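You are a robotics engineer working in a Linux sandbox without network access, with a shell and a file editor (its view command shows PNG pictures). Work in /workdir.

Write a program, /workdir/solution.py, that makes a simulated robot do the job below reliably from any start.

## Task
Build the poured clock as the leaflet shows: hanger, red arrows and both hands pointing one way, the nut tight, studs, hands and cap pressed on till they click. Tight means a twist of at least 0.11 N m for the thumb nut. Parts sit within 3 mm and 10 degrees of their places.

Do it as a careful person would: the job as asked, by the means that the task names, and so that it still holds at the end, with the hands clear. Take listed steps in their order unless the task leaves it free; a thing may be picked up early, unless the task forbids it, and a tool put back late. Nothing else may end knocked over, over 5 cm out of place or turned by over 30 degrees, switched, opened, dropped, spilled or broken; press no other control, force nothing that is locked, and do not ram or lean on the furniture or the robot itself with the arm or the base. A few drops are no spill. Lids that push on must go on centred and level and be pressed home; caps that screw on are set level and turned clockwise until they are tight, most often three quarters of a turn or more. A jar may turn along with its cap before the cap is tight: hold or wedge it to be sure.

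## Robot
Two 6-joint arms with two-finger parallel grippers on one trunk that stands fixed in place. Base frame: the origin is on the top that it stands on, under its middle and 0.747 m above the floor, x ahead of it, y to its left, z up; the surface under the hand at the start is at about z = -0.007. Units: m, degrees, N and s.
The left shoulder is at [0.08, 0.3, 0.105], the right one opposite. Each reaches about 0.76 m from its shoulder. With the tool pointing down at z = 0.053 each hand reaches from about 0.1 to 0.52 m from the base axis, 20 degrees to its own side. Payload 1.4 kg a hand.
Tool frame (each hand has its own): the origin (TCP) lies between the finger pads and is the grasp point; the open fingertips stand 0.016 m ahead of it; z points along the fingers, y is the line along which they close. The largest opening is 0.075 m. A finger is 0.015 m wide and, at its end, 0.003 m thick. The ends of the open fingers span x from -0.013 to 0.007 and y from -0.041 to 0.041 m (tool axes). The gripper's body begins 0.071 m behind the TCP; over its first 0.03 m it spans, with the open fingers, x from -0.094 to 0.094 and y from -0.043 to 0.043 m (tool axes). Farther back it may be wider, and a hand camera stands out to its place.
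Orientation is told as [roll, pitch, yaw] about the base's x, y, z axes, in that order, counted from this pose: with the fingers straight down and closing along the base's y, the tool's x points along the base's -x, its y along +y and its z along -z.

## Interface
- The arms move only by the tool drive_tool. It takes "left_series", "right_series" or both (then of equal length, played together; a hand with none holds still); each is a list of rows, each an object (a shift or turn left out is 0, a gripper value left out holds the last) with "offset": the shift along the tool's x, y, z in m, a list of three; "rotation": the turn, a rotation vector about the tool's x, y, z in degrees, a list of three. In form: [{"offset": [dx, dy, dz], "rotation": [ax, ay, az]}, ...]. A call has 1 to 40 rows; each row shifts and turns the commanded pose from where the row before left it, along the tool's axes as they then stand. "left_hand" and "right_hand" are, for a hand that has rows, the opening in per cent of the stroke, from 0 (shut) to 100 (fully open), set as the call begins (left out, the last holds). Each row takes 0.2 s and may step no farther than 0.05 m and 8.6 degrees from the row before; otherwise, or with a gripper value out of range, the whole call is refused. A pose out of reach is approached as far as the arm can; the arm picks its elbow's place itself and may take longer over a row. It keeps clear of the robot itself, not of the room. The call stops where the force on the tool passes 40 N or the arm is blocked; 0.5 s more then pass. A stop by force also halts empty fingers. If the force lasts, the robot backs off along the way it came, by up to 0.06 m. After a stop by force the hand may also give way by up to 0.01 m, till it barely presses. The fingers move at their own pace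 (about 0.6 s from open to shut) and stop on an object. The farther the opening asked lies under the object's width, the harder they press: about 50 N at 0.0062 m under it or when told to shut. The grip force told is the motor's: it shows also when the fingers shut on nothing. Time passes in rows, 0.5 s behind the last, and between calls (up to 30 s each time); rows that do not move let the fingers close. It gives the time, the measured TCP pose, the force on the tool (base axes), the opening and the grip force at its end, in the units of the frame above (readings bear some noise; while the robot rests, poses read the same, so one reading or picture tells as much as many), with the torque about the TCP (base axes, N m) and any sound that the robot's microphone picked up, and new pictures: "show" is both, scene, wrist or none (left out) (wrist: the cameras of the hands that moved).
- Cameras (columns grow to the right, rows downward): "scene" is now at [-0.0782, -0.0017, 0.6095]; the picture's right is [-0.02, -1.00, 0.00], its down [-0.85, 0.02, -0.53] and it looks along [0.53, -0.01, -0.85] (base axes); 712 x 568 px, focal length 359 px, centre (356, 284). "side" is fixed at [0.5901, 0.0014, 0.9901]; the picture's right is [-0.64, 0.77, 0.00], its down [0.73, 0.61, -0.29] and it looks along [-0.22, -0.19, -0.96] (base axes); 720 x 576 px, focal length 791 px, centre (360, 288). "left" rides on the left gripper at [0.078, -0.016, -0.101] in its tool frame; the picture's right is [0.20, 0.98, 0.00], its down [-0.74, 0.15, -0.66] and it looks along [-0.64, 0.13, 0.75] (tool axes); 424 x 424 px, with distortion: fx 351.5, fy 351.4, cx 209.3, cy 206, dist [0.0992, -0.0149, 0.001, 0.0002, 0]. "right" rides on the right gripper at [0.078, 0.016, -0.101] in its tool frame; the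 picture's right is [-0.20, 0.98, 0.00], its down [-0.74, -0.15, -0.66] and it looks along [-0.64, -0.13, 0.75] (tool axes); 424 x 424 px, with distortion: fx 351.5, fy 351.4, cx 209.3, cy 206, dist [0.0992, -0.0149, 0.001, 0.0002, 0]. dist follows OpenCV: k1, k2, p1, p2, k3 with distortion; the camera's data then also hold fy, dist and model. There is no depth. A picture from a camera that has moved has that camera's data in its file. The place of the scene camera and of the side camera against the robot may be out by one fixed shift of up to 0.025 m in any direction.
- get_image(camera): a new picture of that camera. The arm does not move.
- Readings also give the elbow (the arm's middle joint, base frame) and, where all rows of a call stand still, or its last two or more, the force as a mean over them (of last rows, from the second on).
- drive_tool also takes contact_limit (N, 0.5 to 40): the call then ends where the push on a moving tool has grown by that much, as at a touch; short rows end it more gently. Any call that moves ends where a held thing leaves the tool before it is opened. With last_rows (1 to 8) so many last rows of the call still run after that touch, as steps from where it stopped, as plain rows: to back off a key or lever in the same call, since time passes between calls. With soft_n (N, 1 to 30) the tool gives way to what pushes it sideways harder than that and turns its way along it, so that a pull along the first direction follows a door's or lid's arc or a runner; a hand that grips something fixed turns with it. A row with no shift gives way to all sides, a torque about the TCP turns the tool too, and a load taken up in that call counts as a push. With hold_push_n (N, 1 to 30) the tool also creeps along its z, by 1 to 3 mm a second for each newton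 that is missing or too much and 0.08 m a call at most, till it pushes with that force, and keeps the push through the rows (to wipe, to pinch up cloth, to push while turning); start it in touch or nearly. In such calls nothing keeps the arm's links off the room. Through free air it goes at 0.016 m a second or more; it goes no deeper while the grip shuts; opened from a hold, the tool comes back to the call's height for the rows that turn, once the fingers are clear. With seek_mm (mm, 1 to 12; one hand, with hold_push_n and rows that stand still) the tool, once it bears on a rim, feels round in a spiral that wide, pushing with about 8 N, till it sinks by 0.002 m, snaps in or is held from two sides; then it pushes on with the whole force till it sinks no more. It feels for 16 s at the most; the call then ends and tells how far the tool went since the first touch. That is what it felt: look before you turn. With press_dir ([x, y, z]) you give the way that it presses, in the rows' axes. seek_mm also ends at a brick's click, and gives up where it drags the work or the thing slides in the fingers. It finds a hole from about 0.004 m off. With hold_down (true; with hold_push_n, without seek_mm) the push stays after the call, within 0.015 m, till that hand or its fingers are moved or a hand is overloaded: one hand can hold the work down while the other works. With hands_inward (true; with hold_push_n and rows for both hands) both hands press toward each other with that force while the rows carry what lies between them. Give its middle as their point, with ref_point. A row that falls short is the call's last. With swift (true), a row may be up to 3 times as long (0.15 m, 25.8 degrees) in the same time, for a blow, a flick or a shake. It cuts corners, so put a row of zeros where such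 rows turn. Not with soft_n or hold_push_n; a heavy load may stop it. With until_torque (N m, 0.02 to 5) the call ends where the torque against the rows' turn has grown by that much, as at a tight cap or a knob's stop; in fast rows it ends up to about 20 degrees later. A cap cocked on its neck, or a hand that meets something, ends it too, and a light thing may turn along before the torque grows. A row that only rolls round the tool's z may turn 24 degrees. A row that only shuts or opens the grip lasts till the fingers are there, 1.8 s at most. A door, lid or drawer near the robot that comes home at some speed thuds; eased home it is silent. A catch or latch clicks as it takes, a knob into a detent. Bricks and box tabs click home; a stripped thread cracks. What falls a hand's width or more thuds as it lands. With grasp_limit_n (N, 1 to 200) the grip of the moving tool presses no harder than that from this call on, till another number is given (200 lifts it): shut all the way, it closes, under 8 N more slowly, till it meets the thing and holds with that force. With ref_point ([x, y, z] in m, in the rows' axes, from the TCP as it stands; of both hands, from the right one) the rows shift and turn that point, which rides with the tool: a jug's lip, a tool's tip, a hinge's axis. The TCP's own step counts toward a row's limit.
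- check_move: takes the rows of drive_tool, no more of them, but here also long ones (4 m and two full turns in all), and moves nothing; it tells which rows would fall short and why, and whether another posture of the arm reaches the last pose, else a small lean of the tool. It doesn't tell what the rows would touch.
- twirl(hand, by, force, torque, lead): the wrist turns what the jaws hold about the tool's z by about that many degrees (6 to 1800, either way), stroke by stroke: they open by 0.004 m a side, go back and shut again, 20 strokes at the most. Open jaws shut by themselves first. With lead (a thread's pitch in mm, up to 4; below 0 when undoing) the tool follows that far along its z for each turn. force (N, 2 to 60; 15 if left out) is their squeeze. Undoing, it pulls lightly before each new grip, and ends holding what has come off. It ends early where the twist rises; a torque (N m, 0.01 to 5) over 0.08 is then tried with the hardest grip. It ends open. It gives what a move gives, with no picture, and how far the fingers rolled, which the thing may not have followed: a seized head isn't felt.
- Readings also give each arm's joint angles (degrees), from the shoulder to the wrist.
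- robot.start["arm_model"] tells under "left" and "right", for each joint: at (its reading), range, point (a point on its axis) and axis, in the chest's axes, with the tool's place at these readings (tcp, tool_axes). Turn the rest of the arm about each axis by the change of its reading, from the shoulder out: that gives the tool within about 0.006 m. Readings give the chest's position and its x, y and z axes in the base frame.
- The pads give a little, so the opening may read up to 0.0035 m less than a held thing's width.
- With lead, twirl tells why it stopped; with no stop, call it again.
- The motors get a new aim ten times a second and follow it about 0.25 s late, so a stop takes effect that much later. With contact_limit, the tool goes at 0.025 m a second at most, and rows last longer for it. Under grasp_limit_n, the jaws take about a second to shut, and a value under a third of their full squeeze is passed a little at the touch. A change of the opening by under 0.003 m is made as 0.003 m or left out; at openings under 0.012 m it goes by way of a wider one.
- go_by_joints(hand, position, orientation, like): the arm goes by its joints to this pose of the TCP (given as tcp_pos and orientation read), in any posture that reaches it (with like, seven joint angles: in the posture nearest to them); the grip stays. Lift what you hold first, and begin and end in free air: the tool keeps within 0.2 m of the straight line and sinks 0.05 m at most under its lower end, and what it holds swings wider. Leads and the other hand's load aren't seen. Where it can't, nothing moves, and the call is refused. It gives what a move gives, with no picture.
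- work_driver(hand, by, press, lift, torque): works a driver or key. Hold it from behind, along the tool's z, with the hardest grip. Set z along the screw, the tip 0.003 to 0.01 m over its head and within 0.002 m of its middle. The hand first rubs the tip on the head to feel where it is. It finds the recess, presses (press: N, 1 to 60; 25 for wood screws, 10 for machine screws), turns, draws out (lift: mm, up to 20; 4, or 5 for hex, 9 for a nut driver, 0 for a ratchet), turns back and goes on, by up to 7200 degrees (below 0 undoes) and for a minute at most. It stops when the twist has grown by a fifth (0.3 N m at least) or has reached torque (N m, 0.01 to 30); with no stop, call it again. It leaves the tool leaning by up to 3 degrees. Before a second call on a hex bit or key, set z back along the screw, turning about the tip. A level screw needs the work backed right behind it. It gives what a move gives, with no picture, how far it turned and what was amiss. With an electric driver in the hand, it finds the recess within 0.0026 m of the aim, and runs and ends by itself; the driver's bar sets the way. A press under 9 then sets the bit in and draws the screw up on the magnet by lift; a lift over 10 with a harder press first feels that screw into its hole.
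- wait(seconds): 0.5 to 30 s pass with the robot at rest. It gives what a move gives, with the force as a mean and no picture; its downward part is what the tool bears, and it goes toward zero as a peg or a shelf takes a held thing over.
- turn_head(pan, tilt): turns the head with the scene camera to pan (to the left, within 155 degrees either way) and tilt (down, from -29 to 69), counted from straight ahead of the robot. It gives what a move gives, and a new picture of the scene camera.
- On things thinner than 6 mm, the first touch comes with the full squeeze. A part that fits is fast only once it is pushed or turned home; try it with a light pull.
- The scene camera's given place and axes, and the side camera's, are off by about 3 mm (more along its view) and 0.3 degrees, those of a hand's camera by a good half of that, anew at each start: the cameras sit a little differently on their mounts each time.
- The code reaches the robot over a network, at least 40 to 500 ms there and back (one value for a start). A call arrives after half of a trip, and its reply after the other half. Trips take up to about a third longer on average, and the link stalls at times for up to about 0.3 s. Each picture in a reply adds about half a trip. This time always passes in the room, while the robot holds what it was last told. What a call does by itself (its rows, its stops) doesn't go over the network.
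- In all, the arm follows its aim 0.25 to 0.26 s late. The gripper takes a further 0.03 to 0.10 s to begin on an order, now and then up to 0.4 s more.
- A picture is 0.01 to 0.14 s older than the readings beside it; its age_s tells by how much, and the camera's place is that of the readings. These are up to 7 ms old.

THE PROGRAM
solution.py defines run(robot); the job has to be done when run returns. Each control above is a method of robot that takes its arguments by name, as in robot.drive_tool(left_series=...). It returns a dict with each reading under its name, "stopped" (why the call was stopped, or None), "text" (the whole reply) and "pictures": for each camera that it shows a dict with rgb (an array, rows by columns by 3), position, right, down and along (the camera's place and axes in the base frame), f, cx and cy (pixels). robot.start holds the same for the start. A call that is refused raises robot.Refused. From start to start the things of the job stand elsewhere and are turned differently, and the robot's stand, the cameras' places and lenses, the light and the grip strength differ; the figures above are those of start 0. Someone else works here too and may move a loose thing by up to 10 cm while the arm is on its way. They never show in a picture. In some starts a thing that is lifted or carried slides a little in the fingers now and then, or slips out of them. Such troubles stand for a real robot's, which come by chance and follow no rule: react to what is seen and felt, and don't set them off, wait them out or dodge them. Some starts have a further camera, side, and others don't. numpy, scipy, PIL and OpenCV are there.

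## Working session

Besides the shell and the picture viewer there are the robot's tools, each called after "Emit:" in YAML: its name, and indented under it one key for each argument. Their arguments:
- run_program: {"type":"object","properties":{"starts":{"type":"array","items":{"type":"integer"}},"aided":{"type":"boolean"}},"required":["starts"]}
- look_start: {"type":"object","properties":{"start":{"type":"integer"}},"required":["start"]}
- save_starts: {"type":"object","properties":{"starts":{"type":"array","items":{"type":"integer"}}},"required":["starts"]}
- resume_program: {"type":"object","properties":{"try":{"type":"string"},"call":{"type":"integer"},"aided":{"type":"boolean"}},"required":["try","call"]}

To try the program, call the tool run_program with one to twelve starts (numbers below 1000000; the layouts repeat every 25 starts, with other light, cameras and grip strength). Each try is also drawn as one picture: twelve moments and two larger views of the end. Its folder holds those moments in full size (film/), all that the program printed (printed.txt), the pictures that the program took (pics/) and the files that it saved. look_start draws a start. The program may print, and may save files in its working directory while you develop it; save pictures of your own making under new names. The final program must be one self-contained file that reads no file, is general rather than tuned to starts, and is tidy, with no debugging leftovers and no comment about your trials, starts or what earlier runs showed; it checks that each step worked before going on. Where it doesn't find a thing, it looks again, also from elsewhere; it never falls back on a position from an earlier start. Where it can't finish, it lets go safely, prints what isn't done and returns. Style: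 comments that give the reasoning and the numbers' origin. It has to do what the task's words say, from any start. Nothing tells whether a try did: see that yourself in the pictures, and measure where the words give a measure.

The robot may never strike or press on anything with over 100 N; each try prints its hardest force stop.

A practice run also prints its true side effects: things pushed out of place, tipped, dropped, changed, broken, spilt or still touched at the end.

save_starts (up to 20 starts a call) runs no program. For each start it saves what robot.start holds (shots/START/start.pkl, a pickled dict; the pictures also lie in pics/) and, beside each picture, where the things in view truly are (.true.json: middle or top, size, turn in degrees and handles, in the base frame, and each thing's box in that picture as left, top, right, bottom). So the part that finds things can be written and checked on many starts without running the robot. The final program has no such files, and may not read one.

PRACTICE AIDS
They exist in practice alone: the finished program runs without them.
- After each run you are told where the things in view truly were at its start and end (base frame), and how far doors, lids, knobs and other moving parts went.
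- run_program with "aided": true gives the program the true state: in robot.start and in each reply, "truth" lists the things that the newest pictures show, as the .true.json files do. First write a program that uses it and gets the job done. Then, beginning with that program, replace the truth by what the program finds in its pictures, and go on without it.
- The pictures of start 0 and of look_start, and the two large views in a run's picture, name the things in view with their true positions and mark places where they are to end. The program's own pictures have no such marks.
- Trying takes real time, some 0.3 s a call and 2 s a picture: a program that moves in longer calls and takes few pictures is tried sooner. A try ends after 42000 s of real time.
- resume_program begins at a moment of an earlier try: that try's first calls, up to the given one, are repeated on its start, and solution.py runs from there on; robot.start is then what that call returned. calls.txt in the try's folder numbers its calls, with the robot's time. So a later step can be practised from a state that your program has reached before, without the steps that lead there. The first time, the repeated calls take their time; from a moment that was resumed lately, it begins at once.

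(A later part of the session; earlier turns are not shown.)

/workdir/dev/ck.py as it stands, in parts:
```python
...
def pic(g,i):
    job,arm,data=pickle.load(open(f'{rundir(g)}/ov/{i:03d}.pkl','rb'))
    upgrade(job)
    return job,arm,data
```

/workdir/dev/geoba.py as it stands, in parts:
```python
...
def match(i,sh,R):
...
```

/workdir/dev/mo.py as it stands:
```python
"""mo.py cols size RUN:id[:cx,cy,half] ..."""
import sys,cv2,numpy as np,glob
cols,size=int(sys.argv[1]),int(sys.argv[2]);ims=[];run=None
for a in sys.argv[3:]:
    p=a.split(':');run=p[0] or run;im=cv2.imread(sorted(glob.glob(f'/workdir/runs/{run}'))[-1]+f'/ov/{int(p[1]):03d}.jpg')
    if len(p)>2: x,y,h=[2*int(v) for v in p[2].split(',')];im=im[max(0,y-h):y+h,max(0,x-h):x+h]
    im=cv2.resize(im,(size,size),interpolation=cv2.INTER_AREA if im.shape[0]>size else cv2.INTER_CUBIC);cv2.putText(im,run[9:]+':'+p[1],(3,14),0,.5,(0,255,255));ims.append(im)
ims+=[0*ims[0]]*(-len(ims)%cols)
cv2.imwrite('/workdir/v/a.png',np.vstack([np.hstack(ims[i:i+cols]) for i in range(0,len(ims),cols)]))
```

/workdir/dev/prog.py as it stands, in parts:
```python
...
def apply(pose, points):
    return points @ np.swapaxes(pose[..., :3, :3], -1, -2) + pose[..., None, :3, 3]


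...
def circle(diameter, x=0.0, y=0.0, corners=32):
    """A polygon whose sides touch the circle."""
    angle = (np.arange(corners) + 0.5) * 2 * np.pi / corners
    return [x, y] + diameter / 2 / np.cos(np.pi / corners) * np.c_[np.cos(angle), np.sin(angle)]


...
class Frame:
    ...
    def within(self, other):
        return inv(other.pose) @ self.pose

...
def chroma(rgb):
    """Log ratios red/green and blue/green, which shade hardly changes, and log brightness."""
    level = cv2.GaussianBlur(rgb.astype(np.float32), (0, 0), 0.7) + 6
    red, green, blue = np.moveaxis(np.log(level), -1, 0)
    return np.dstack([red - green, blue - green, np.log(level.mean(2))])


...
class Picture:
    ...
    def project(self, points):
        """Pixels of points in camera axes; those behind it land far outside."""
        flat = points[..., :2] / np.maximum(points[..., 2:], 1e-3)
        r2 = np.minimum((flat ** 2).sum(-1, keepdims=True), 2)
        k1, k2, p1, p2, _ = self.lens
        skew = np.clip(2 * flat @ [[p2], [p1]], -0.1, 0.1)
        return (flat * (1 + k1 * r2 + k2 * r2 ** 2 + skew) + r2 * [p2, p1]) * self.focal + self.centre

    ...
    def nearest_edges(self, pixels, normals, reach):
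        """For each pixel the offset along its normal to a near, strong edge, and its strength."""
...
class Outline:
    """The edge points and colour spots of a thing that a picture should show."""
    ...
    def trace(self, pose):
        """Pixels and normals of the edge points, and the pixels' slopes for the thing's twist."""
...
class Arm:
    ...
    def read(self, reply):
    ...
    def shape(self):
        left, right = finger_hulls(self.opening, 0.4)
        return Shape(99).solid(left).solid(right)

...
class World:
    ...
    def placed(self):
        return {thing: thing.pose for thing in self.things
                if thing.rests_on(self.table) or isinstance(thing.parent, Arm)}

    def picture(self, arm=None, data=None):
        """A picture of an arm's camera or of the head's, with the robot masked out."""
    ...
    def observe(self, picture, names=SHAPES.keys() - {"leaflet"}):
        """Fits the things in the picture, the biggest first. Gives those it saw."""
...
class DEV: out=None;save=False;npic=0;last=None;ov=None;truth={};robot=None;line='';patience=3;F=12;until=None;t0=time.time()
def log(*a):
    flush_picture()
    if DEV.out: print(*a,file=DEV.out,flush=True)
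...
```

```bash
cd /workdir/dev; cat ../src/f_world.py; sed -n 1,200p ../src/b_shapes.py; ./E mo.py 3 424 073_start107:81 :83 :84
```

```text
# ------------------------------------------------------------------ the table and what is on it

class World:
    """Keeps track of the things by the cameras."""

    def __init__(self, robot):
        self.robot = robot
        self.belief = belief = Belief()
        self.random = np.random.default_rng(0)
        self.arms = [Arm(robot, belief, name) for name in ("left", "right")]
        self.table = Frame(belief, None, shift(z=-5), doubt(z=4))
        # The head camera is out by one shift of up to 25 mm, and sits loosely on its mount.
        self.head = Frame(belief, Frame(belief, None, np.eye(4), doubt(10, 10)), np.eye(4),
                          doubt(2, 4, 0.25, 0.25))
        self.things = []
        self.reference = {}             # the table's colour in each camera's pictures
        self.sought = None              # a thing that may have been pushed or dropped

    def new(self, name):
        self.things.append(Thing(self.belief, name, SHAPES[name]))
        return self.things[-1]

    def placed(self):
        return {thing: thing.pose for thing in self.things
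                if thing.rests_on(self.table) or isinstance(thing.parent, Arm)}

    def picture(self, arm=None, data=None):
        """A picture of an arm's camera or of the head's, with the robot masked out."""
        name = arm.name if arm else "scene"
        data = data or self.robot.get_image(camera=name)["pictures"][name]
        seen = self.reference.setdefault(name, [])
        if (colour := table_colour(data["rgb"])) is not None:
            seen.append(colour)
        reference = np.median(seen, 0) if seen else np.array([-0.08, -0.18, 4.8])
        if arm:
            picture = Picture(data, arm.camera, reference)
            picture.clear[345:] = 0             # the gripper's body fills these rows
            hulls = apply(inv(arm.camera.within(arm)), finger_hulls(arm.opening, 1))
        else:
            head = copy.copy(self.head)         # shares the unknowns, keeps this picture's pose
            head.local = shift(*np.multiply(data["position"], 1000))
            head.local[:3, :3] = Rotation.from_matrix(np.transpose(
                [data["right"], data["down"], data["along"]])).as_matrix()
            picture = Picture(data, head, reference)
            hulls = [apply(inv(head.pose), hull) for each in self.arms
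                     for hull in self.arm_hulls(each)]
        for hull in hulls:
            picture.fill(picture.clear, hull, 0)
        return picture

    @staticmethod
    def arm_hulls(arm):
        links = arm.base @ link_poses(arm.side, arm.true_joints)
        half = max(43, arm.opening / 2 + 28)
        boxes = [(0, (-35, 50), (-40, 40), (-90, 30)), (1, (-30, 30), (-35, 35), (0, 295)),
                 (2, (-85, -30), (-30, 30), (-10, 260)), (3, (-100, 35), (-38, 38), (-30, 105)),
                 (6, (-75, -13), (-31, 31), (-195, -85)), (6, (-90, 7), (-half, half), (-88, -50))]
        return [apply(links[k], np.array(list(itertools.product(*spans)))) for k, *spans in boxes]

    def fit(self, picture, thing, span=99):
        """Fits one thing near where it is believed to be. Gives how well it fits, or 0 if it
        is not seen there; the belief changes only with a good fit."""
        belief = self.belief
        mean, cov, blockers = belief.mean, belief.cov, self.placed()
        outline = Outline(picture, thing, blockers)
        if (count := len(outline.edges)) < 16:
            return 0
        riders = (Outline(picture, other, blockers) for other in blockers if other.rests_on(thing))
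        change = rough_fit(outline, riders, self.random, span)
        if np.any(change):
            belief.mean = mean + change
            outline = Outline(picture, thing, self.placed())
        merit = 0
        if len(outline.edges) >= 16:
            share = fine_fit(outline, mean) * min(1, 1.15 * len(outline.edges) / count)
            colour = outline.colour_share()
            # Clutter puts an edge under a third of the points by chance, and under more of few.
            needed = 0.65 + 1.3 / np.sqrt(len(outline.edges))
            held = isinstance(thing.parent, Arm)        # then it is there, whatever is behind it
            mirrors = thing.name == "hanger"
            merit = share + 0.3 * min(max(colour, 0.5) if held or mirrors else colour, 0.6)
            merit *= merit > needed - 0.05 * held
            log_fit(picture, outline, share, colour, merit, mean, cov)  #dev
        if not merit:
            belief.mean, belief.cov = mean, cov
        return merit

    def give_leeway(self, thing):
        """Allows for a thing having been nudged, or having slid in the fingers, unnoticed."""
        yaw = 0 if thing.name in ROUND else 6
        if isinstance(thing.parent, Arm):       # it pivots between the pads, and slides up or down
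            thing.loosen([0.5, 0.2, 0.5, 2 * DEG, 6 * DEG, 2 * DEG], thing.parent.pose @ shift(z=12))
            thing.loosen(doubt(0, 2 * (thing.name != "dial"), 0, yaw * thing.name.endswith("hand")),
                         upright(thing.pose))
        elif thing is self.sought:              # it may lie tipped over an edge
            thing.loosen(doubt(5, 3, 6, 2 * yaw), upright(thing.pose))
        elif thing.parent is self.table or thing.name in KNOBS and thing.parent.name == "board":
            thing.loosen(doubt(3, 1.5 * (thing.name in KNOBS), 0, yaw / 2, thing.local))
        else:                                   # the holder's brackets keep the movement's turn
            thing.loosen(doubt(0.4, 0, 0, yaw * (thing.name != "movement")))

    def track(self, picture, thing, edges, biggest):
        """Fits a thing where it is believed to be. Unless that fits well, it is also tried
        within its leeway, and left there if that fits clearly better."""
        belief = self.belief
        before = belief.mean, belief.cov
        merit = self.fit(picture, thing)
        edge_on = thing.name == "dial" and thing.parent is picture.camera.parent
        if merit < 1 and edges > 30 and not edge_on:
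            first, (belief.mean, belief.cov) = (belief.mean, belief.cov), before
            self.give_leeway(thing)
            if biggest and edges > 100 and isinstance(arm := picture.camera.parent, Arm):
                belief.fade(arm.play, 1, 2.5 * PLAY)    # it may be the arm, in a posture new to it
            least = 0 if isinstance(thing.parent, Arm) else 0.8 + 1.3 / np.sqrt(edges)
            if self.fit(picture, thing) > max(merit + 0.1, least):
                DEV.line += "*"  #dev
                return True
            belief.mean, belief.cov = first
        return merit > 0

    def observe(self, picture, names=SHAPES.keys() - {"leaflet"}):
        """Fits the things in the picture, the biggest first. Gives those it saw."""
        log_picture(self, picture)  #dev
        blockers = self.placed()
        sizes = {thing: len(Outline(picture, thing, blockers).edges)
                 for thing in blockers if thing.name in names}
        return {thing for thing in sorted(sizes, key=sizes.get, reverse=True)
                if sizes[thing] >= 16 and self.track(picture, thing, sizes[thing],
                                                     sizes[thing] == max(sizes.values()))}

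    def spots_of(self, thing):
        """The colour spots of a thing and, with less weight, of what lies on it."""
        return np.concatenate([
            np.c_[apply(part.within(thing), part.shape.spots[:, :3]),
                  part.shape.spots[:, 3:] * [1, 1 if part is thing else 0.25]]
            for part in self.things if part is thing or part.rests_on(thing)])

    def guesses(self, picture, thing, z):
        """Upright poses at the height z whose colours suit the picture, the best first."""
        spots = self.spots_of(thing)
        size = norm(thing.shape.corners[:, :2], axis=1).max()
        view = inv(picture.camera.pose)
        scale = picture.focal[0] / (picture.camera.pose[2, 3] - z) / 1.3      # pixels a mm
        stride = int(np.clip(size * scale / 5, 2, 16))
        blur = 1 if stride < 3 else 2 if stride < 8 else 4
        places = picture.on_level(grid(*(np.arange(4, n - 4, stride) for n in picture.size)), z)
        places = twist(np.pad(places[norm(places, axis=1) < 1100], [(0, 0), (0, 3)]))
        turns = turn(Z, np.arange(0, 360, 5) * DEG)
        merit = np.max([picture.colour_match(view @ places @ each, spots, blur)
                        for each in turns[::9]], 0)
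        poses = places[np.argsort(-merit)[:60]] @ turns[:, None]
        for step in (0.12, 0.05, 0.02, 0):          # each turn finds its own best place
            merit = picture.colour_match(view @ poses, spots, blur if step > 0.03 else 1)
            best = poses[np.arange(len(turns)), merit.argmax(1)]
            nudges = grid(range(-2, 3), range(-2, 3)) * step * min(size, 100)
            poses = twist(np.pad(nudges, [(0, 0), (0, 4)])) @ best[:, None]
        merit = merit.max(1)
        peaks = np.flatnonzero(merit >= np.max([np.roll(merit, k) for k in range(-4, 5)], 0))
        return [best[k] for k in peaks[np.argsort(-merit[peaks])][:4] if merit[k] > 0.25]

    def try_poses(self, picture, thing, choices, favours=0.0):
        """Keeps the (parent, local pose, doubt) that fits the picture best, if any does.
        Gives the merit of each, 0 where it does not fit."""
        before = thing.parent, thing.local, self.belief.mean, self.belief.cov
        merits, result = np.zeros(len(choices)), before
        for k, (choice, favour) in enumerate(zip(choices, merits + favours)):
            self.belief.mean, self.belief.cov = before[2:]
            thing.put(*choice)
            if merit := self.fit(picture, thing, 5):
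                merit += favour + (picture.cover(thing) / 100 if thing.name in KNOBS else 1.6 *
                                   picture.colour_match(thing.within(picture.camera),
                                                        self.spots_of(thing), 0))
                DEV.line += f"={merit:.2f}"  #dev
            if merit > merits.max():
                result = *choice[:2], self.belief.mean, self.belief.cov
            merits[k] = merit
        thing.parent, thing.local, self.belief.mean, self.belief.cov = result
        return merits

    def find(self, picture, thing):
        """Looks all over the picture for a thing that stands on the table or on the puck."""
        log_picture(self, picture)  #dev
        floor = self.table.pose
        z = floor[2, 3] + (35.2 if thing.name == "dial" else 0)
        sigmas = doubt(40, 2, 1, 15) if thing.name == "leaflet" else doubt(40, 0.1, 0.1, 15)
        choices = [(self.table, inv(floor) @ pose, sigmas) for pose in self.guesses(picture, thing, z)]
        return (self.try_poses(picture, thing, choices) > 0).any()

    def read_arrow(self, picture, thing):
        """Outlines repeat as a thing turns; a close picture of its red arrow settles its turn."""
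        if thing.name not in ("dial", "movement"):
            return True
        arrow = thing.shape.spots[thing.shape.spots[:, 3] == RED]
        angles = np.arange(0, 360, 3 if thing.name == "dial" else 90) * DEG
        merit = picture.colour_match(thing.within(picture.camera) @ turn(Z, angles), arrow, 1)
        if merit.max() < 0.4 * arrow[:, 4].sum():
            return False
        if merit[0] < 0.8 * merit.max():
            thing.hand_over(thing.parent, turn(Z, angles[merit.argmax()]))
            thing.loosen(doubt(0.5, 0, 0, 3))
            return bool(self.fit(picture, thing))
        return True
# ------------------------------------------------------------------ shapes

TABLE, GREY, DARK, PAPER, WOOD, GOLD, RED, BLUE = range(8)      # colour classes


def box(x0, x1, y0, y1):
    (x0, x1), (y0, y1) = sorted((x0, x1)), sorted((y0, y1))
    return np.array([[x0, y0], [x1, y0], [x1, y1], [x0, y1]], float)


def circle(diameter, x=0.0, y=0.0, corners=32):
    """A polygon whose sides touch the circle."""
    angle = (np.arange(corners) + 0.5) * 2 * np.pi / corners
    return [x, y] + diameter / 2 / np.cos(np.pi / corners) * np.c_[np.cos(angle), np.sin(angle)]


def grid(xs, ys):
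    return np.array(list(itertools.product(xs, ys)), float)


def at_height(outline, z):
    return np.c_[outline, np.full(len(outline), z)]


class Shape:
    """What a thing looks like: edge points, convex solids and spots of known colour."""

    def __init__(self, spacing):
        self.spacing = spacing
        self.edges = np.zeros((0, 13))      # point, direction, both faces' normals, is it sharp
        self.spots = np.zeros((0, 5))       # point, colour class, weight (below 0: not this class)
        self.solids = []                    # each as its planes' equations and its corners
        self.corners = np.zeros((0, 3))

    @property
    def middle(self):
        return (self.corners.min(0) + self.corners.max(0)) / 2

    def line(self, start, end, left=(0, 0, 1), right=(0, 0, 1), sharp=True):
        way = np.subtract(end, start)
        count = max(1, round(norm(way) / self.spacing))
        points = start + np.outer((np.arange(count) + 0.5) / count, way)
        rest = np.tile(np.r_[way / norm(way), left, right, sharp], (count, 1))
        self.edges = np.r_[self.edges, np.c_[points, rest]]
        return self

    def mark(self, outline, z):
        """An outline on a level face: a print or the mouth of a hole."""
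        points = at_height(outline, z)
        for start, end in zip(points, np.roll(points, -1, 0)):
            self.line(start, end)
        return self

    def bore(self, diameter, height, x=0.0, y=0.0):
        """A hole right through: one sees the near half of its top and the far half of its foot."""
        outline = circle(diameter, x, y, 24)
        for start, end in zip(outline, np.roll(outline, -1, 0)):
            inward = [*([x, y] - (start + end) / 2), 0]
            self.line([*start, height], [*end, height], (0, 0, 1), inward, False)
            self.line([*start, 0], [*end, 0], (0, 0, -1), inward, False)
        return self

    def solid(self, corners):
        self.solids.append((np.unique(ConvexHull(corners).equations.round(5), axis=0), corners))
        self.corners = np.r_[self.corners, corners]
        return self

    def loft(self, levels):
        """A convex body through (outline, height, sharp) levels. Edges that are not sharp,
        or have no contrast across them, count only where they form the silhouette."""
        rings = np.array([at_height(outline, z) for outline, z, _ in levels])
        ahead = np.roll(rings, -1, 1)
        faces = np.cross(ahead[:-1] - rings[:-1], rings[1:] - rings[:-1])
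        faces /= norm(faces, axis=2, keepdims=True)
        lid = np.broadcast_to([0.0, 0.0, 1.0], faces[:1].shape)
        faces = np.r_[-lid, faces, lid]
        for level, k in np.ndindex(rings.shape[:2]):
            below, above = faces[level], faces[level + 1]
            self.line(rings[level, k], ahead[level, k], below[k], above[k], levels[level][2])
            if level:
                self.line(rings[level - 1, k], rings[level, k], below[k - 1], below[k], False)
        return self.solid(rings[:, ::max(1, rings.shape[1] // 16)].reshape(-1, 3))

    def prism(self, outline, z0, z1, sharp_top=True):
        return self.loft([(outline, z0, False), (outline, z1, sharp_top)])

    def lathe(self, profile):
        return self.loft([(circle(diameter), z, False) for diameter, z in profile])

    def colour(self, kind, points, z, weight=1.0):
        points = at_height(np.reshape(points, (-1, 2)), z)
        rest = np.tile([kind, weight / len(points)], (len(points), 1))
        self.spots = np.r_[self.spots, np.c_[points, rest]]
        return self

    def arrow(self, half_width, base, tip, z, weight):
        outline = np.array([[-half_width, base], [half_width, base], [0, tip]])
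        return self.mark(outline, z).colour(RED, 0.3 * outline + 0.7 * outline.mean(0), z, weight)


# All sizes below were measured by fitting these shapes to close pictures of the kit.
# Each thing's origin is under its axis, and its arrow or tip points along +y.

def holder_shape():
    shape = Shape(4).prism(box(-85, 85, -75, 100), 0, 11.7).arrow(11.8, 80.4, 97.1, 12, 0.5)
    bracket = [(34.7, -34.7), (34.7, 34.7), (14.1, 34.7), (14.1, 28.8),
               (28.8, 28.8), (28.8, -28.8), (14.1, -28.8), (14.1, -34.7)]
    for sx in (-1, 1):
        shape.mark(np.multiply(bracket, [sx, 1]), 18.2)
        bars = [box(sx * 28.8, sx * 34.7, -34.7, 34.7)]
        for sy in (-1, 1):
            shape.prism(circle(13.7, sx * 46.1, sy * 46.1), 12, 33)
            bars.append(box(sx * 14.1, sx * 28.8, sy * 28.8, sy * 34.7))
        for bar in bars:
            shape.solid(np.r_[at_height(bar, 12), at_height(bar, 18.2)])
    plate = np.r_[grid((-73, 73), (-63, -25, 12, 50, 88)), grid((-30, 30), (-63, 88)), [[0, 62]]]
    around = np.r_[grid((-99, 99), (-55, 12, 80)), grid((-65, 0, 65), (-89, 114))]
    return shape.colour(GREY, plate, 12).colour(GREY, around, 12, -0.7)


def board_shape():
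    shape = Shape(4).prism(box(-90, 90, -110, 110), 0, 7.6).prism(box(-80, 80, -42, -18), 8, 18)
    for y in (20, 50):
        shape.prism(box(-19.9, 79.7, y - 3.8, y + 3.8), 8, 17.7)
    for x in (-60, -20, 20, 60):
        shape.mark(circle(6.6, x, -30, 16), 18)
    for name in ("hanger", "rubber washer", "steel washer", "thumb nut"):
        for diameter, top in ((12, 17.7), (6, 24.5)):           # a pedestal and its peg
            outline = circle(diameter, *ON_BOARD[name][:2], 8)
            shape.solid(np.r_[at_height(outline, 8), at_height(outline, top)])
    wood = np.r_[grid((-80, 80), (-100, -60, 0, 60, 100)), grid((-30, 25), (-55, 0, 100))]
    around = np.r_[grid((-104, 104), (-90, 0, 90)), grid((-70, 0, 70), (-124, 124))]
    return shape.colour(WOOD, wood, 8).colour(WOOD, around, 8, -0.7)


def dial_shape():
    shape = Shape(3).prism(circle(150, corners=96), 0, 5).mark(circle(8.6), 5)
    for hour in range(12):
        outline = box(-1.2, 1.2, 56.9, 69.2) if hour % 3 else circle(6.5, 0, 60, 24)
        shape.mark(outline @ turn(Z, hour * 30 * DEG)[:2, :2], 5)
    shape.colour(BLUE, np.r_[circle(125, corners=12), circle(40, corners=5)], 5)
    shape.colour(BLUE, circle(178, corners=12), 5, -0.7).colour(BLUE, [0, 37.5], 5, -0.3)
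    shape.colour(GOLD, circle(124, corners=12) @ turn(Z, 15 * DEG)[:2, :2], 5, 0.01)
    return shape.arrow(6.1, 33.1, 46, 5, 0.5)


def movement_shape():
    def square(inset):                  # 56 mm wide; chamfers stand in for its rounded edges
        corners = circle(2 * (2.75 - inset), corners=8)
        return corners + 25.25 * np.sign(corners)

    shape = Shape(2).loft([(square(inset), z, False)
                           for inset, z in ((1.8, 0), (0, 1.8), (0, 15.3), (1.8, 17.1))])
    for (_, z0), (diameter, z1) in zip([(0, 17.2)] + SHAFT, SHAFT):
        shape.prism(circle(diameter, corners=16), z0, z1, False)
    shape.colour(DARK, np.r_[grid((-20, 20), (-20, 0, 20)), [[0, -20]]], 17.1)
    shape.colour(GOLD, [0, 0], 25, 0.01)
    return shape.colour(DARK, circle(104, corners=10), 10, -1).arrow(7.4, 16, 26.5, 17.2, 0.8)


def washer_shape(diameter, height, kind):
    shape = Shape(1).prism(circle(diameter, corners=48), 0, height, False)
    shape.bore(8.6, height).colour(kind, circle(diameter / 2 + 4.3, corners=8), height)
    return shape.colour(kind, circle(diameter + 12, corners=8), height / 2, -0.7)


def nut_shape():
    shape = Shape(1).prism(circle(22.5, corners=48), 0, 8).mark(circle(8.5), 8)
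    return shape.colour(GOLD, circle(16, corners=8), 8).colour(GOLD, circle(40, corners=8), 4, -0.7)


def hanger_shape():
    shape = Shape(1.5).prism(box(-11, 11, -12, 46), 0, 1.2, False)
    shape.prism(box(-5.9, 5.9, 46, 60), 0, 1.2, False)
    shape.bore(8.6, 1.2).bore(5.3, 1.2, 0, 53)
    shape.colour(GREY, grid((-7, 7), (-7, 10, 25, 40)), 1.2)
    return shape.colour(GREY, grid((-17, 17), (-7, 10, 25, 40)), 0, -0.7)


def hand_shape(hole, half_width, widest, length, kind):
    blade = [(3, 6), (half_width, widest), (0, length), (-half_width, widest), (-3, 6)]
    shape = Shape(1.5).prism(circle(15), 0, 6.5).mark(circle(hole, corners=24), 6.5)
    shape.prism(np.array(blade), 0, 1.3, False)
    along = np.linspace(12, 0.87 * length, 5)
    shape.colour(kind, grid([0], along), 1.3, 0.6).colour(kind, circle(10, corners=6), 6.5, 0.4)
    return shape.colour(kind, grid((-13, 13), along), 0, -0.7)


def knob_shape(profile, kind):
    """A stud or the cap: 12 mm wide and round."""
    top = profile[-1][1]
    shape = Shape(1).lathe(profile).colour(kind, circle(5, corners=6), top)
    shape.colour(kind, circle(10, corners=6), profile[0][1])
    return shape.colour(kind, circle(30, corners=8), top - 5, -0.7)


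def leaflet_shape():
    """An A3 sheet that leans back on its foot; the origin is under its front edge."""
    foot, top = box(-210, 210, 0, 136), box(-210, 210, 134, 136)
    shape = Shape(6).loft([(foot, 0, False), (top, 265, False)])
```

View /workdir/v/a.png

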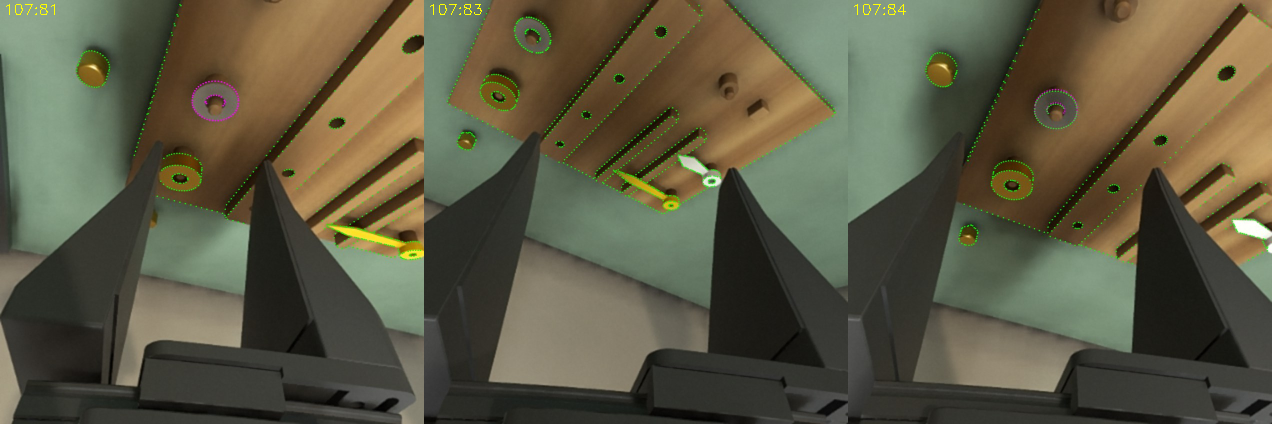

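```bash
cd /workdir/dev; sed -n 200,261p ../src/b_shapes.py; cat ck.py; ./E <<'X'
import re,glob,numpy as np,collections
d=collections.defaultdict(list)
for f in sorted(glob.glob('/workdir/runs/0[67]*/log.txt')):
    t=open(f).read()
    for name in ('stee','rubb','hang','thum','hour','minu'):
        r=[(m[0]=='!',int(m[1]),float(m[2]),float(m[3])) for m in re.findall(name+r'(!?)\((\d+) ([\d.]+) (-?[\d.]+)',t)]
        d[name]+=r
for n,r in d.items():
    r=np.array(r); print(n,len(r),'fail',r[:,0].mean().round(2),'share q',np.percentile(r[:,2],[5,25,50,75]),'col q',np.percentile(r[:,3],[10,25,50,75,90]))
X
ls ../runs | tail -50 | tr '\n' ' '
```

```text
    shape = Shape(6).loft([(foot, 0, False), (top, 265, False)])
    shape.solid(np.r_[at_height(box(-210, 210, 0, 195), 0), at_height(foot, 3)])
    for part in (0.07, 0.36, 0.65, 0.94):
        y, z = [134 * part - 1], 265 * part
        shape.colour(PAPER, grid(np.linspace(-195, 195, 7), y), z, 0.25)
        shape.colour(PAPER, grid((-232, 232), y), z, -0.08)
    shape.colour(PAPER, grid((-150, 0, 150), [145]), 287, -0.2)
    return shape.colour(TABLE, grid(np.linspace(-195, 195, 7), [-14]), 0, 0.4)


def finger_outline(opening):
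    """Lines of both fingers that their camera sees against the background, in tool axes."""
    lines = ([(6, 0, 13.8), (-3.2, 0, 13.8)],
             [(-4.23, 0, 13.8), (-20.4, 0.29, -4), (-36.4, 1.4, -22), (-51.55, 2.5, -38)],
             [(7, 2.92, 13), (7.1, 7.52, -13.2), (7.2, 20.7, -45)],
             [(7, 0.4, 13.8), (7, 2.2, 13.8)])
    shape = Shape(1.5)
    for side, line in itertools.product((-1, 1), lines):
        points = np.add(line, [0, opening / 2, 0]) * [1, side, 1]
        for start, end in zip(points, points[1:]):
            shape.line(start, end, (1, 0, 0), (1, 0, 0))
    return shape


# The movement's shaft from the thread up to the pin: diameter and height of each step.
SHAFT = [(7.7, 33.5), (7.3, 39), (5.9, 45.4), (3.9, 52.2), (2.2, 57)]
# Where the parts lie on the parts board, 18 mm over its underside: x, y and turn.
ON_BOARD = {"hanger": (-60, 30, 0), "rubber washer": (-60, -85, 0),
            "steel washer": (-10, -85, 0), "thumb nut": (40, -85, 0),
            "hour hand": (5, 88, np.pi), "minute hand": (55, 88, np.pi)}
SHAPES = {
    "holder": holder_shape(), "board": board_shape(), "dial": dial_shape(),
    "movement": movement_shape(), "leaflet": leaflet_shape(), "hanger": hanger_shape(),
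    "puck": Shape(3).prism(circle(76, corners=64), 0, 35).colour(WOOD, circle(50, corners=8), 35),
    "rubber washer": washer_shape(24, 3, DARK), "steel washer": washer_shape(20, 1.6, GREY),
    "thumb nut": nut_shape(),
    "hour hand": hand_shape(6, 6.4, 27.7, 40, GREY),
    "minute hand": hand_shape(4.2, 4.4, 47.6, 68, GOLD),
    "stud": knob_shape([(12, 4.6), (12, 12.2), (11.1, 13.3), (9, 13.7)], GOLD)
    .lathe([(3.5, 0), (6, 1.8), (6, 4.6)]),
    "cap": knob_shape([(12, 0), (12, 9), (6, 12.2)], RED),
}
KNOBS = ("stud", "cap")
ROUND = KNOBS + ("rubber washer", "steel washer", "thumb nut")
PRESSED = KNOBS + ("hour hand", "minute hand")
# The leaflet's steps in their order. For each part: the height of its seat on what takes it
# (the nut's is the top of the thread), the height over that below which it has passed every
# edge on which it can catch, and the height at which the hand aims.
SEATS = {"movement": (12, 2.5, -2), "hanger": (17.1, 9, 4.5), "rubber washer": (18.3, 11, 5),
         "dial": (21.2, 15, 12.5), "steel washer": (26.2, 7, 4), "thumb nut": (33.5, 2.8, -2),
         "stud": (0.4, 2.4, -3), "hour hand": (39, 4, -2), "minute hand": (45.4, 4.2, -2),
         "cap": (52.2, 2.5, -3)}
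NUT_DOWN = 27.7                         # the nut's height on the movement when it is tight


def resting_poses(thing):
    """How a thing can rest on a level face: upright, and a knob also on its side or head."""
    if thing.name not in KNOBS:
        return [np.eye(4)]
    height = thing.shape.corners[:, Z].max()
    return [np.eye(4), shift(z=6) @ turn(Y, np.pi / 2) @ shift(z=-height / 2),
            shift(z=height) @ turn(Y, np.pi)]
import sys,pickle,glob
sys.path.insert(0,'/workdir/dev')
from prog import *
import prog
class NoRobot:
    Refused=KeyError
    def check_move(s,**a): return {'text':'every'}
DEV.robot=NoRobot();DEV.out=sys.stdout
def rundir(g): return sorted(glob.glob('/workdir/runs/'+g))[-1]
def load(g,n):
    job=pickle.load(open(f'{rundir(g)}/ck/{n}.pkl','rb'))[0]
    upgrade(job)
    return job
def moves(g):
    out=[];f=open(rundir(g)+'/moves.pkl','rb')
    while True:
        try: out.append(pickle.load(f))
        except EOFError: return {m['n']:m for m in out}
def pic(g,i):
    job,arm,data=pickle.load(open(f'{rundir(g)}/ov/{i:03d}.pkl','rb'))
    upgrade(job)
    return job,arm,data
stee 1354 fail 0.45 share q [0.3365 0.68   0.83   0.9   ] col q [0.1 0.1 0.1 0.4 0.5]
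rubb 819 fail 0.17 share q [0.61 0.8  0.88 0.94] col q [0.1 0.3 0.6 0.8 0.9]
hang 1554 fail 0.14 share q [0.57 0.74 0.82 0.88] col q [-0.1  0.   0.1  0.3  0.6]
thum 2305 fail 0.08 share q [0.72 0.84 0.9  0.95] col q [0.  0.4 0.9 0.9 1. ]
hour 2080 fail 0.14 share q [0.57 0.82 0.88 0.93] col q [0.1 0.2 0.4 0.7 0.9]
minu 2217 fail 0.11 share q [0.508 0.81  0.89  0.94 ] col q [0.1 0.3 0.8 0.9 0.9]
049_start19 049_start20 049_start5 050_start19 051_start11 052_start15 053_start15 054_start15 055_start20 056_start20 057_start20 058_start20 058_start21 058_start23 058_start24 058_start3 058_start4 058_start5 059_start20 060_start20 061_start20 062_start17 062_start20 062_start28 062_start36 062_start40 062_start44 062_start5 062_start9 063_start44 063_start5 067_start20 068_start20 069_start20 070_start38 070_start42 070_start71 070_start77 070_start90 070_start91 071_start71 072_start38 073_start107 073_start116 073_start120 073_start25 073_start29 073_start53 073_start56 073_start84 
```

```bash
cd /workdir/dev; cat > t_steel.py <<'X'
from ck import *
import re,os,io
DEV.out=io.StringIO()
tiles=[]
for f in sorted(glob.glob('/workdir/runs/0[567]*/log.txt')):
    run=f.split('/')[-2]
    if not os.path.exists(f'/workdir/runs/{run}/ov'): continue
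    c=[]
    for l in open(f):
        if l.startswith('== put steel') or l.startswith('== took steel'): break
        m=re.match(r'\s+p(\d+):.*stee!?\((\d+) ',l)
        if m and int(m[2])>45: c.append(int(m[1]))
    for i in c[:1]+c[-6:-5]:
        try: job,arm,data=pic(run,i)
        except Exception as e: continue
        w=job.kit['steel washer']
        if w.parent is not job.kit['board']: continue
        p=job.picture(arm,data); job.observe(p)
        o=Outline(p,w,job.placed())
        if len(o.edges)<16: continue
        pose=w.within(p.camera); px,nr,_=o.trace(pose)
        off,st=p.nearest_edges(px,nr,1.5)
        ch=chroma(p.rgb)-np.median(job.reference[arm.name],0)
        sp=p.project(apply(pose,w.shape.spots[:,:3])).round().astype(int).clip(0,423)
        a=ch[sp[:8,1],sp[:8,0]]; b=ch[sp[8:,1],sp[8:,0]]
        print(run,i,len(px),'share %.2f'%np.mean((abs(off)<.8)&(st>0)),'steel',np.median(a,0).round(2),'wood',np.median(b,0).round(2))
        cx,cy=px.mean(0); h=36; S=3
        M=np.array([[S,0,-S*(cx-h)],[0,S,-S*(cy-h)]],float)
        t=cv2.warpAffine(p.rgb,M,(2*h*S,2*h*S),flags=cv2.INTER_CUBIC)
        for q,o_,s in zip(px,off,st):
            cv2.circle(t,tuple((M@[*q,1]).round().astype(int).tolist()),1,(0,255,0) if abs(o_)<.8 and s>0 else (255,0,0),-1)
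        tiles.append(t)
tiles=tiles[-24:]
while len(tiles)%6: tiles.append(tiles[0]*0)
cv2.imwrite('/workdir/v/a.png',np.vstack([np.hstack(tiles[k:k+6]) for k in range(0,len(tiles),6)])[...,::-1])
X
./E t_steel.py
```

```text
058_start21 11 62 share 1.00 steel [0.12 0.17 0.33] wood [ 0.35 -0.16  0.08]
058_start23 10 59 share 0.90 steel [ 0.18  0.1  -0.05] wood [ 0.41 -0.22 -0.19]
058_start24 83 62 share 0.77 steel [ 0.22  0.05 -0.27] wood [ 0.43 -0.28 -0.54]
058_start3 85 63 share 0.87 steel [ 0.18  0.07 -0.46] wood [ 0.42 -0.27 -0.49]
058_start3 88 63 share 0.97 steel [ 0.2   0.05 -0.61] wood [ 0.42 -0.26 -0.95]
058_start4 14 50 share 0.82 steel [ 0.19  0.06 -0.22] wood [ 0.38 -0.26 -0.38]
058_start5 11 59 share 1.00 steel [0.13 0.16 0.11] wood [ 0.36 -0.19  0.05]
062_start17 26 63 share 0.78 steel [0.15 0.13 0.12] wood [ 0.36 -0.21  0.01]
062_start20 63 49 share 0.92 steel [ 0.22  0.02 -0.44] wood [ 0.43 -0.31 -0.9 ]
062_start28 10 51 share 0.96 steel [ 0.2   0.07 -0.32] wood [ 0.42 -0.26 -0.45]
062_start36 135 62 share 0.92 steel [ 0.18  0.04 -0.41] wood [ 0.42 -0.3  -0.69]
062_start40 16 44 share 0.91 steel [ 0.22  0.02 -0.43] wood [ 0.43 -0.3  -0.77]
062_start40 107 59 share 0.64 steel [ 0.23  0.04 -0.38] wood [ 0.42 -0.25 -1.07]
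062_start44 11 52 share 0.96 steel [0.15 0.13 0.12] wood [ 0.36 -0.21 -0.01]
062_start44 129 61 share 0.89 steel [ 0.21  0.03 -0.59] wood [ 0.42 -0.31 -1.08]
062_start5 11 62 share 0.95 steel [0.13 0.16 0.12] wood [ 0.35 -0.19  0.05]
062_start9 18 54 share 0.87 steel [ 0.21  0.04 -0.35] wood [ 0.43 -0.28 -0.17]
062_start9 91 51 share 0.88 steel [ 0.2   0.03 -0.32] wood [ 0.11 -0.05 -0.43]
070_start38 28 56 share 0.95 steel [0.12 0.15 0.28] wood [ 0.31 -0.12  0.03]
070_start42 14 48 share 0.62 steel [ 0.21  0.02 -0.43] wood [ 0.42 -0.3  -0.65]
070_start71 15 67 share 0.87 steel [ 0.2   0.06 -0.29] wood [ 0.39 -0.27 -0.12]
070_start71 138 55 share 0.87 steel [ 0.23  0.01 -0.49] wood [ 0.43 -0.25 -1.26]
070_start77 17 61 share 0.87 steel [ 0.17  0.07 -0.24] wood [ 0.36 -0.25 -0.19]
070_start77 51 44 share 0.82 steel [ 0.21  0.03 -0.56] wood [ 0.41 -0.26 -0.57]
070_start90 19 50 share 0.94 steel [ 0.23 -0.   -0.91] wood [ 0.42 -0.28 -0.41]
070_start91 82 62 share 0.76 steel [ 0.24  0.02 -0.46] wood [ 0.46 -0.33 -0.77]
070_start91 91 54 share 0.89 steel [ 0.24  0.   -0.37] wood [ 0.43 -0.26 -0.96]
072_start38 276 65 share 0.91 steel [ 0.22  0.01 -0.44] wood [ 0.44 -0.31 -0.78]
073_start107 14 55 share 0.75 steel [ 0.2   0.01 -0.5 ] wood [ 0.44 -0.35 -0.73]
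073_start107 14 55 share 0.75 steel [ 0.2   0.01 -0.5 ] wood [ 0.44 -0.35 -0.73]
073_start116 21 46 share 0.59 steel [ 0.24  0.02 -0.28] wood [ 0.43 -0.29 -0.39]
073_start116 97 54 share 0.89 steel [ 0.25  0.01 -0.27] wood [ 0.47 -0.33 -0.9 ]
073_start25 11 63 share 0.95 steel [0.12 0.17 0.36] wood [ 0.34 -0.16  0.17]
073_start25 99 60 share 0.87 steel [ 0.18  0.06 -0.33] wood [ 0.42 -0.29 -1.1 ]
073_start29 13 50 share 0.78 steel [ 0.2   0.06 -0.21] wood [ 0.38 -0.27 -0.39]
073_start29 84 55 share 0.84 steel [ 0.23  0.03 -0.36] wood [ 0.45 -0.27 -0.98]
073_start53 24 53 share 0.96 steel [0.13 0.16 0.15] wood [ 0.36 -0.16 -0.03]
073_start53 86 65 share 0.97 steel [ 0.2   0.05 -0.64] wood [ 0.41 -0.26 -1.07]
073_start56 10 48 share 0.96 steel [ 0.2   0.05 -0.22] wood [ 0.43 -0.27 -0.49]
073_start84 11 55 share 0.93 steel [0.15 0.14 0.12] wood [ 0.36 -0.19 -0.02]
073_start84 81 64 share 0.91 steel [ 0.22  0.04 -0.4 ] wood [ 0.42 -0.29 -1.  ]
```

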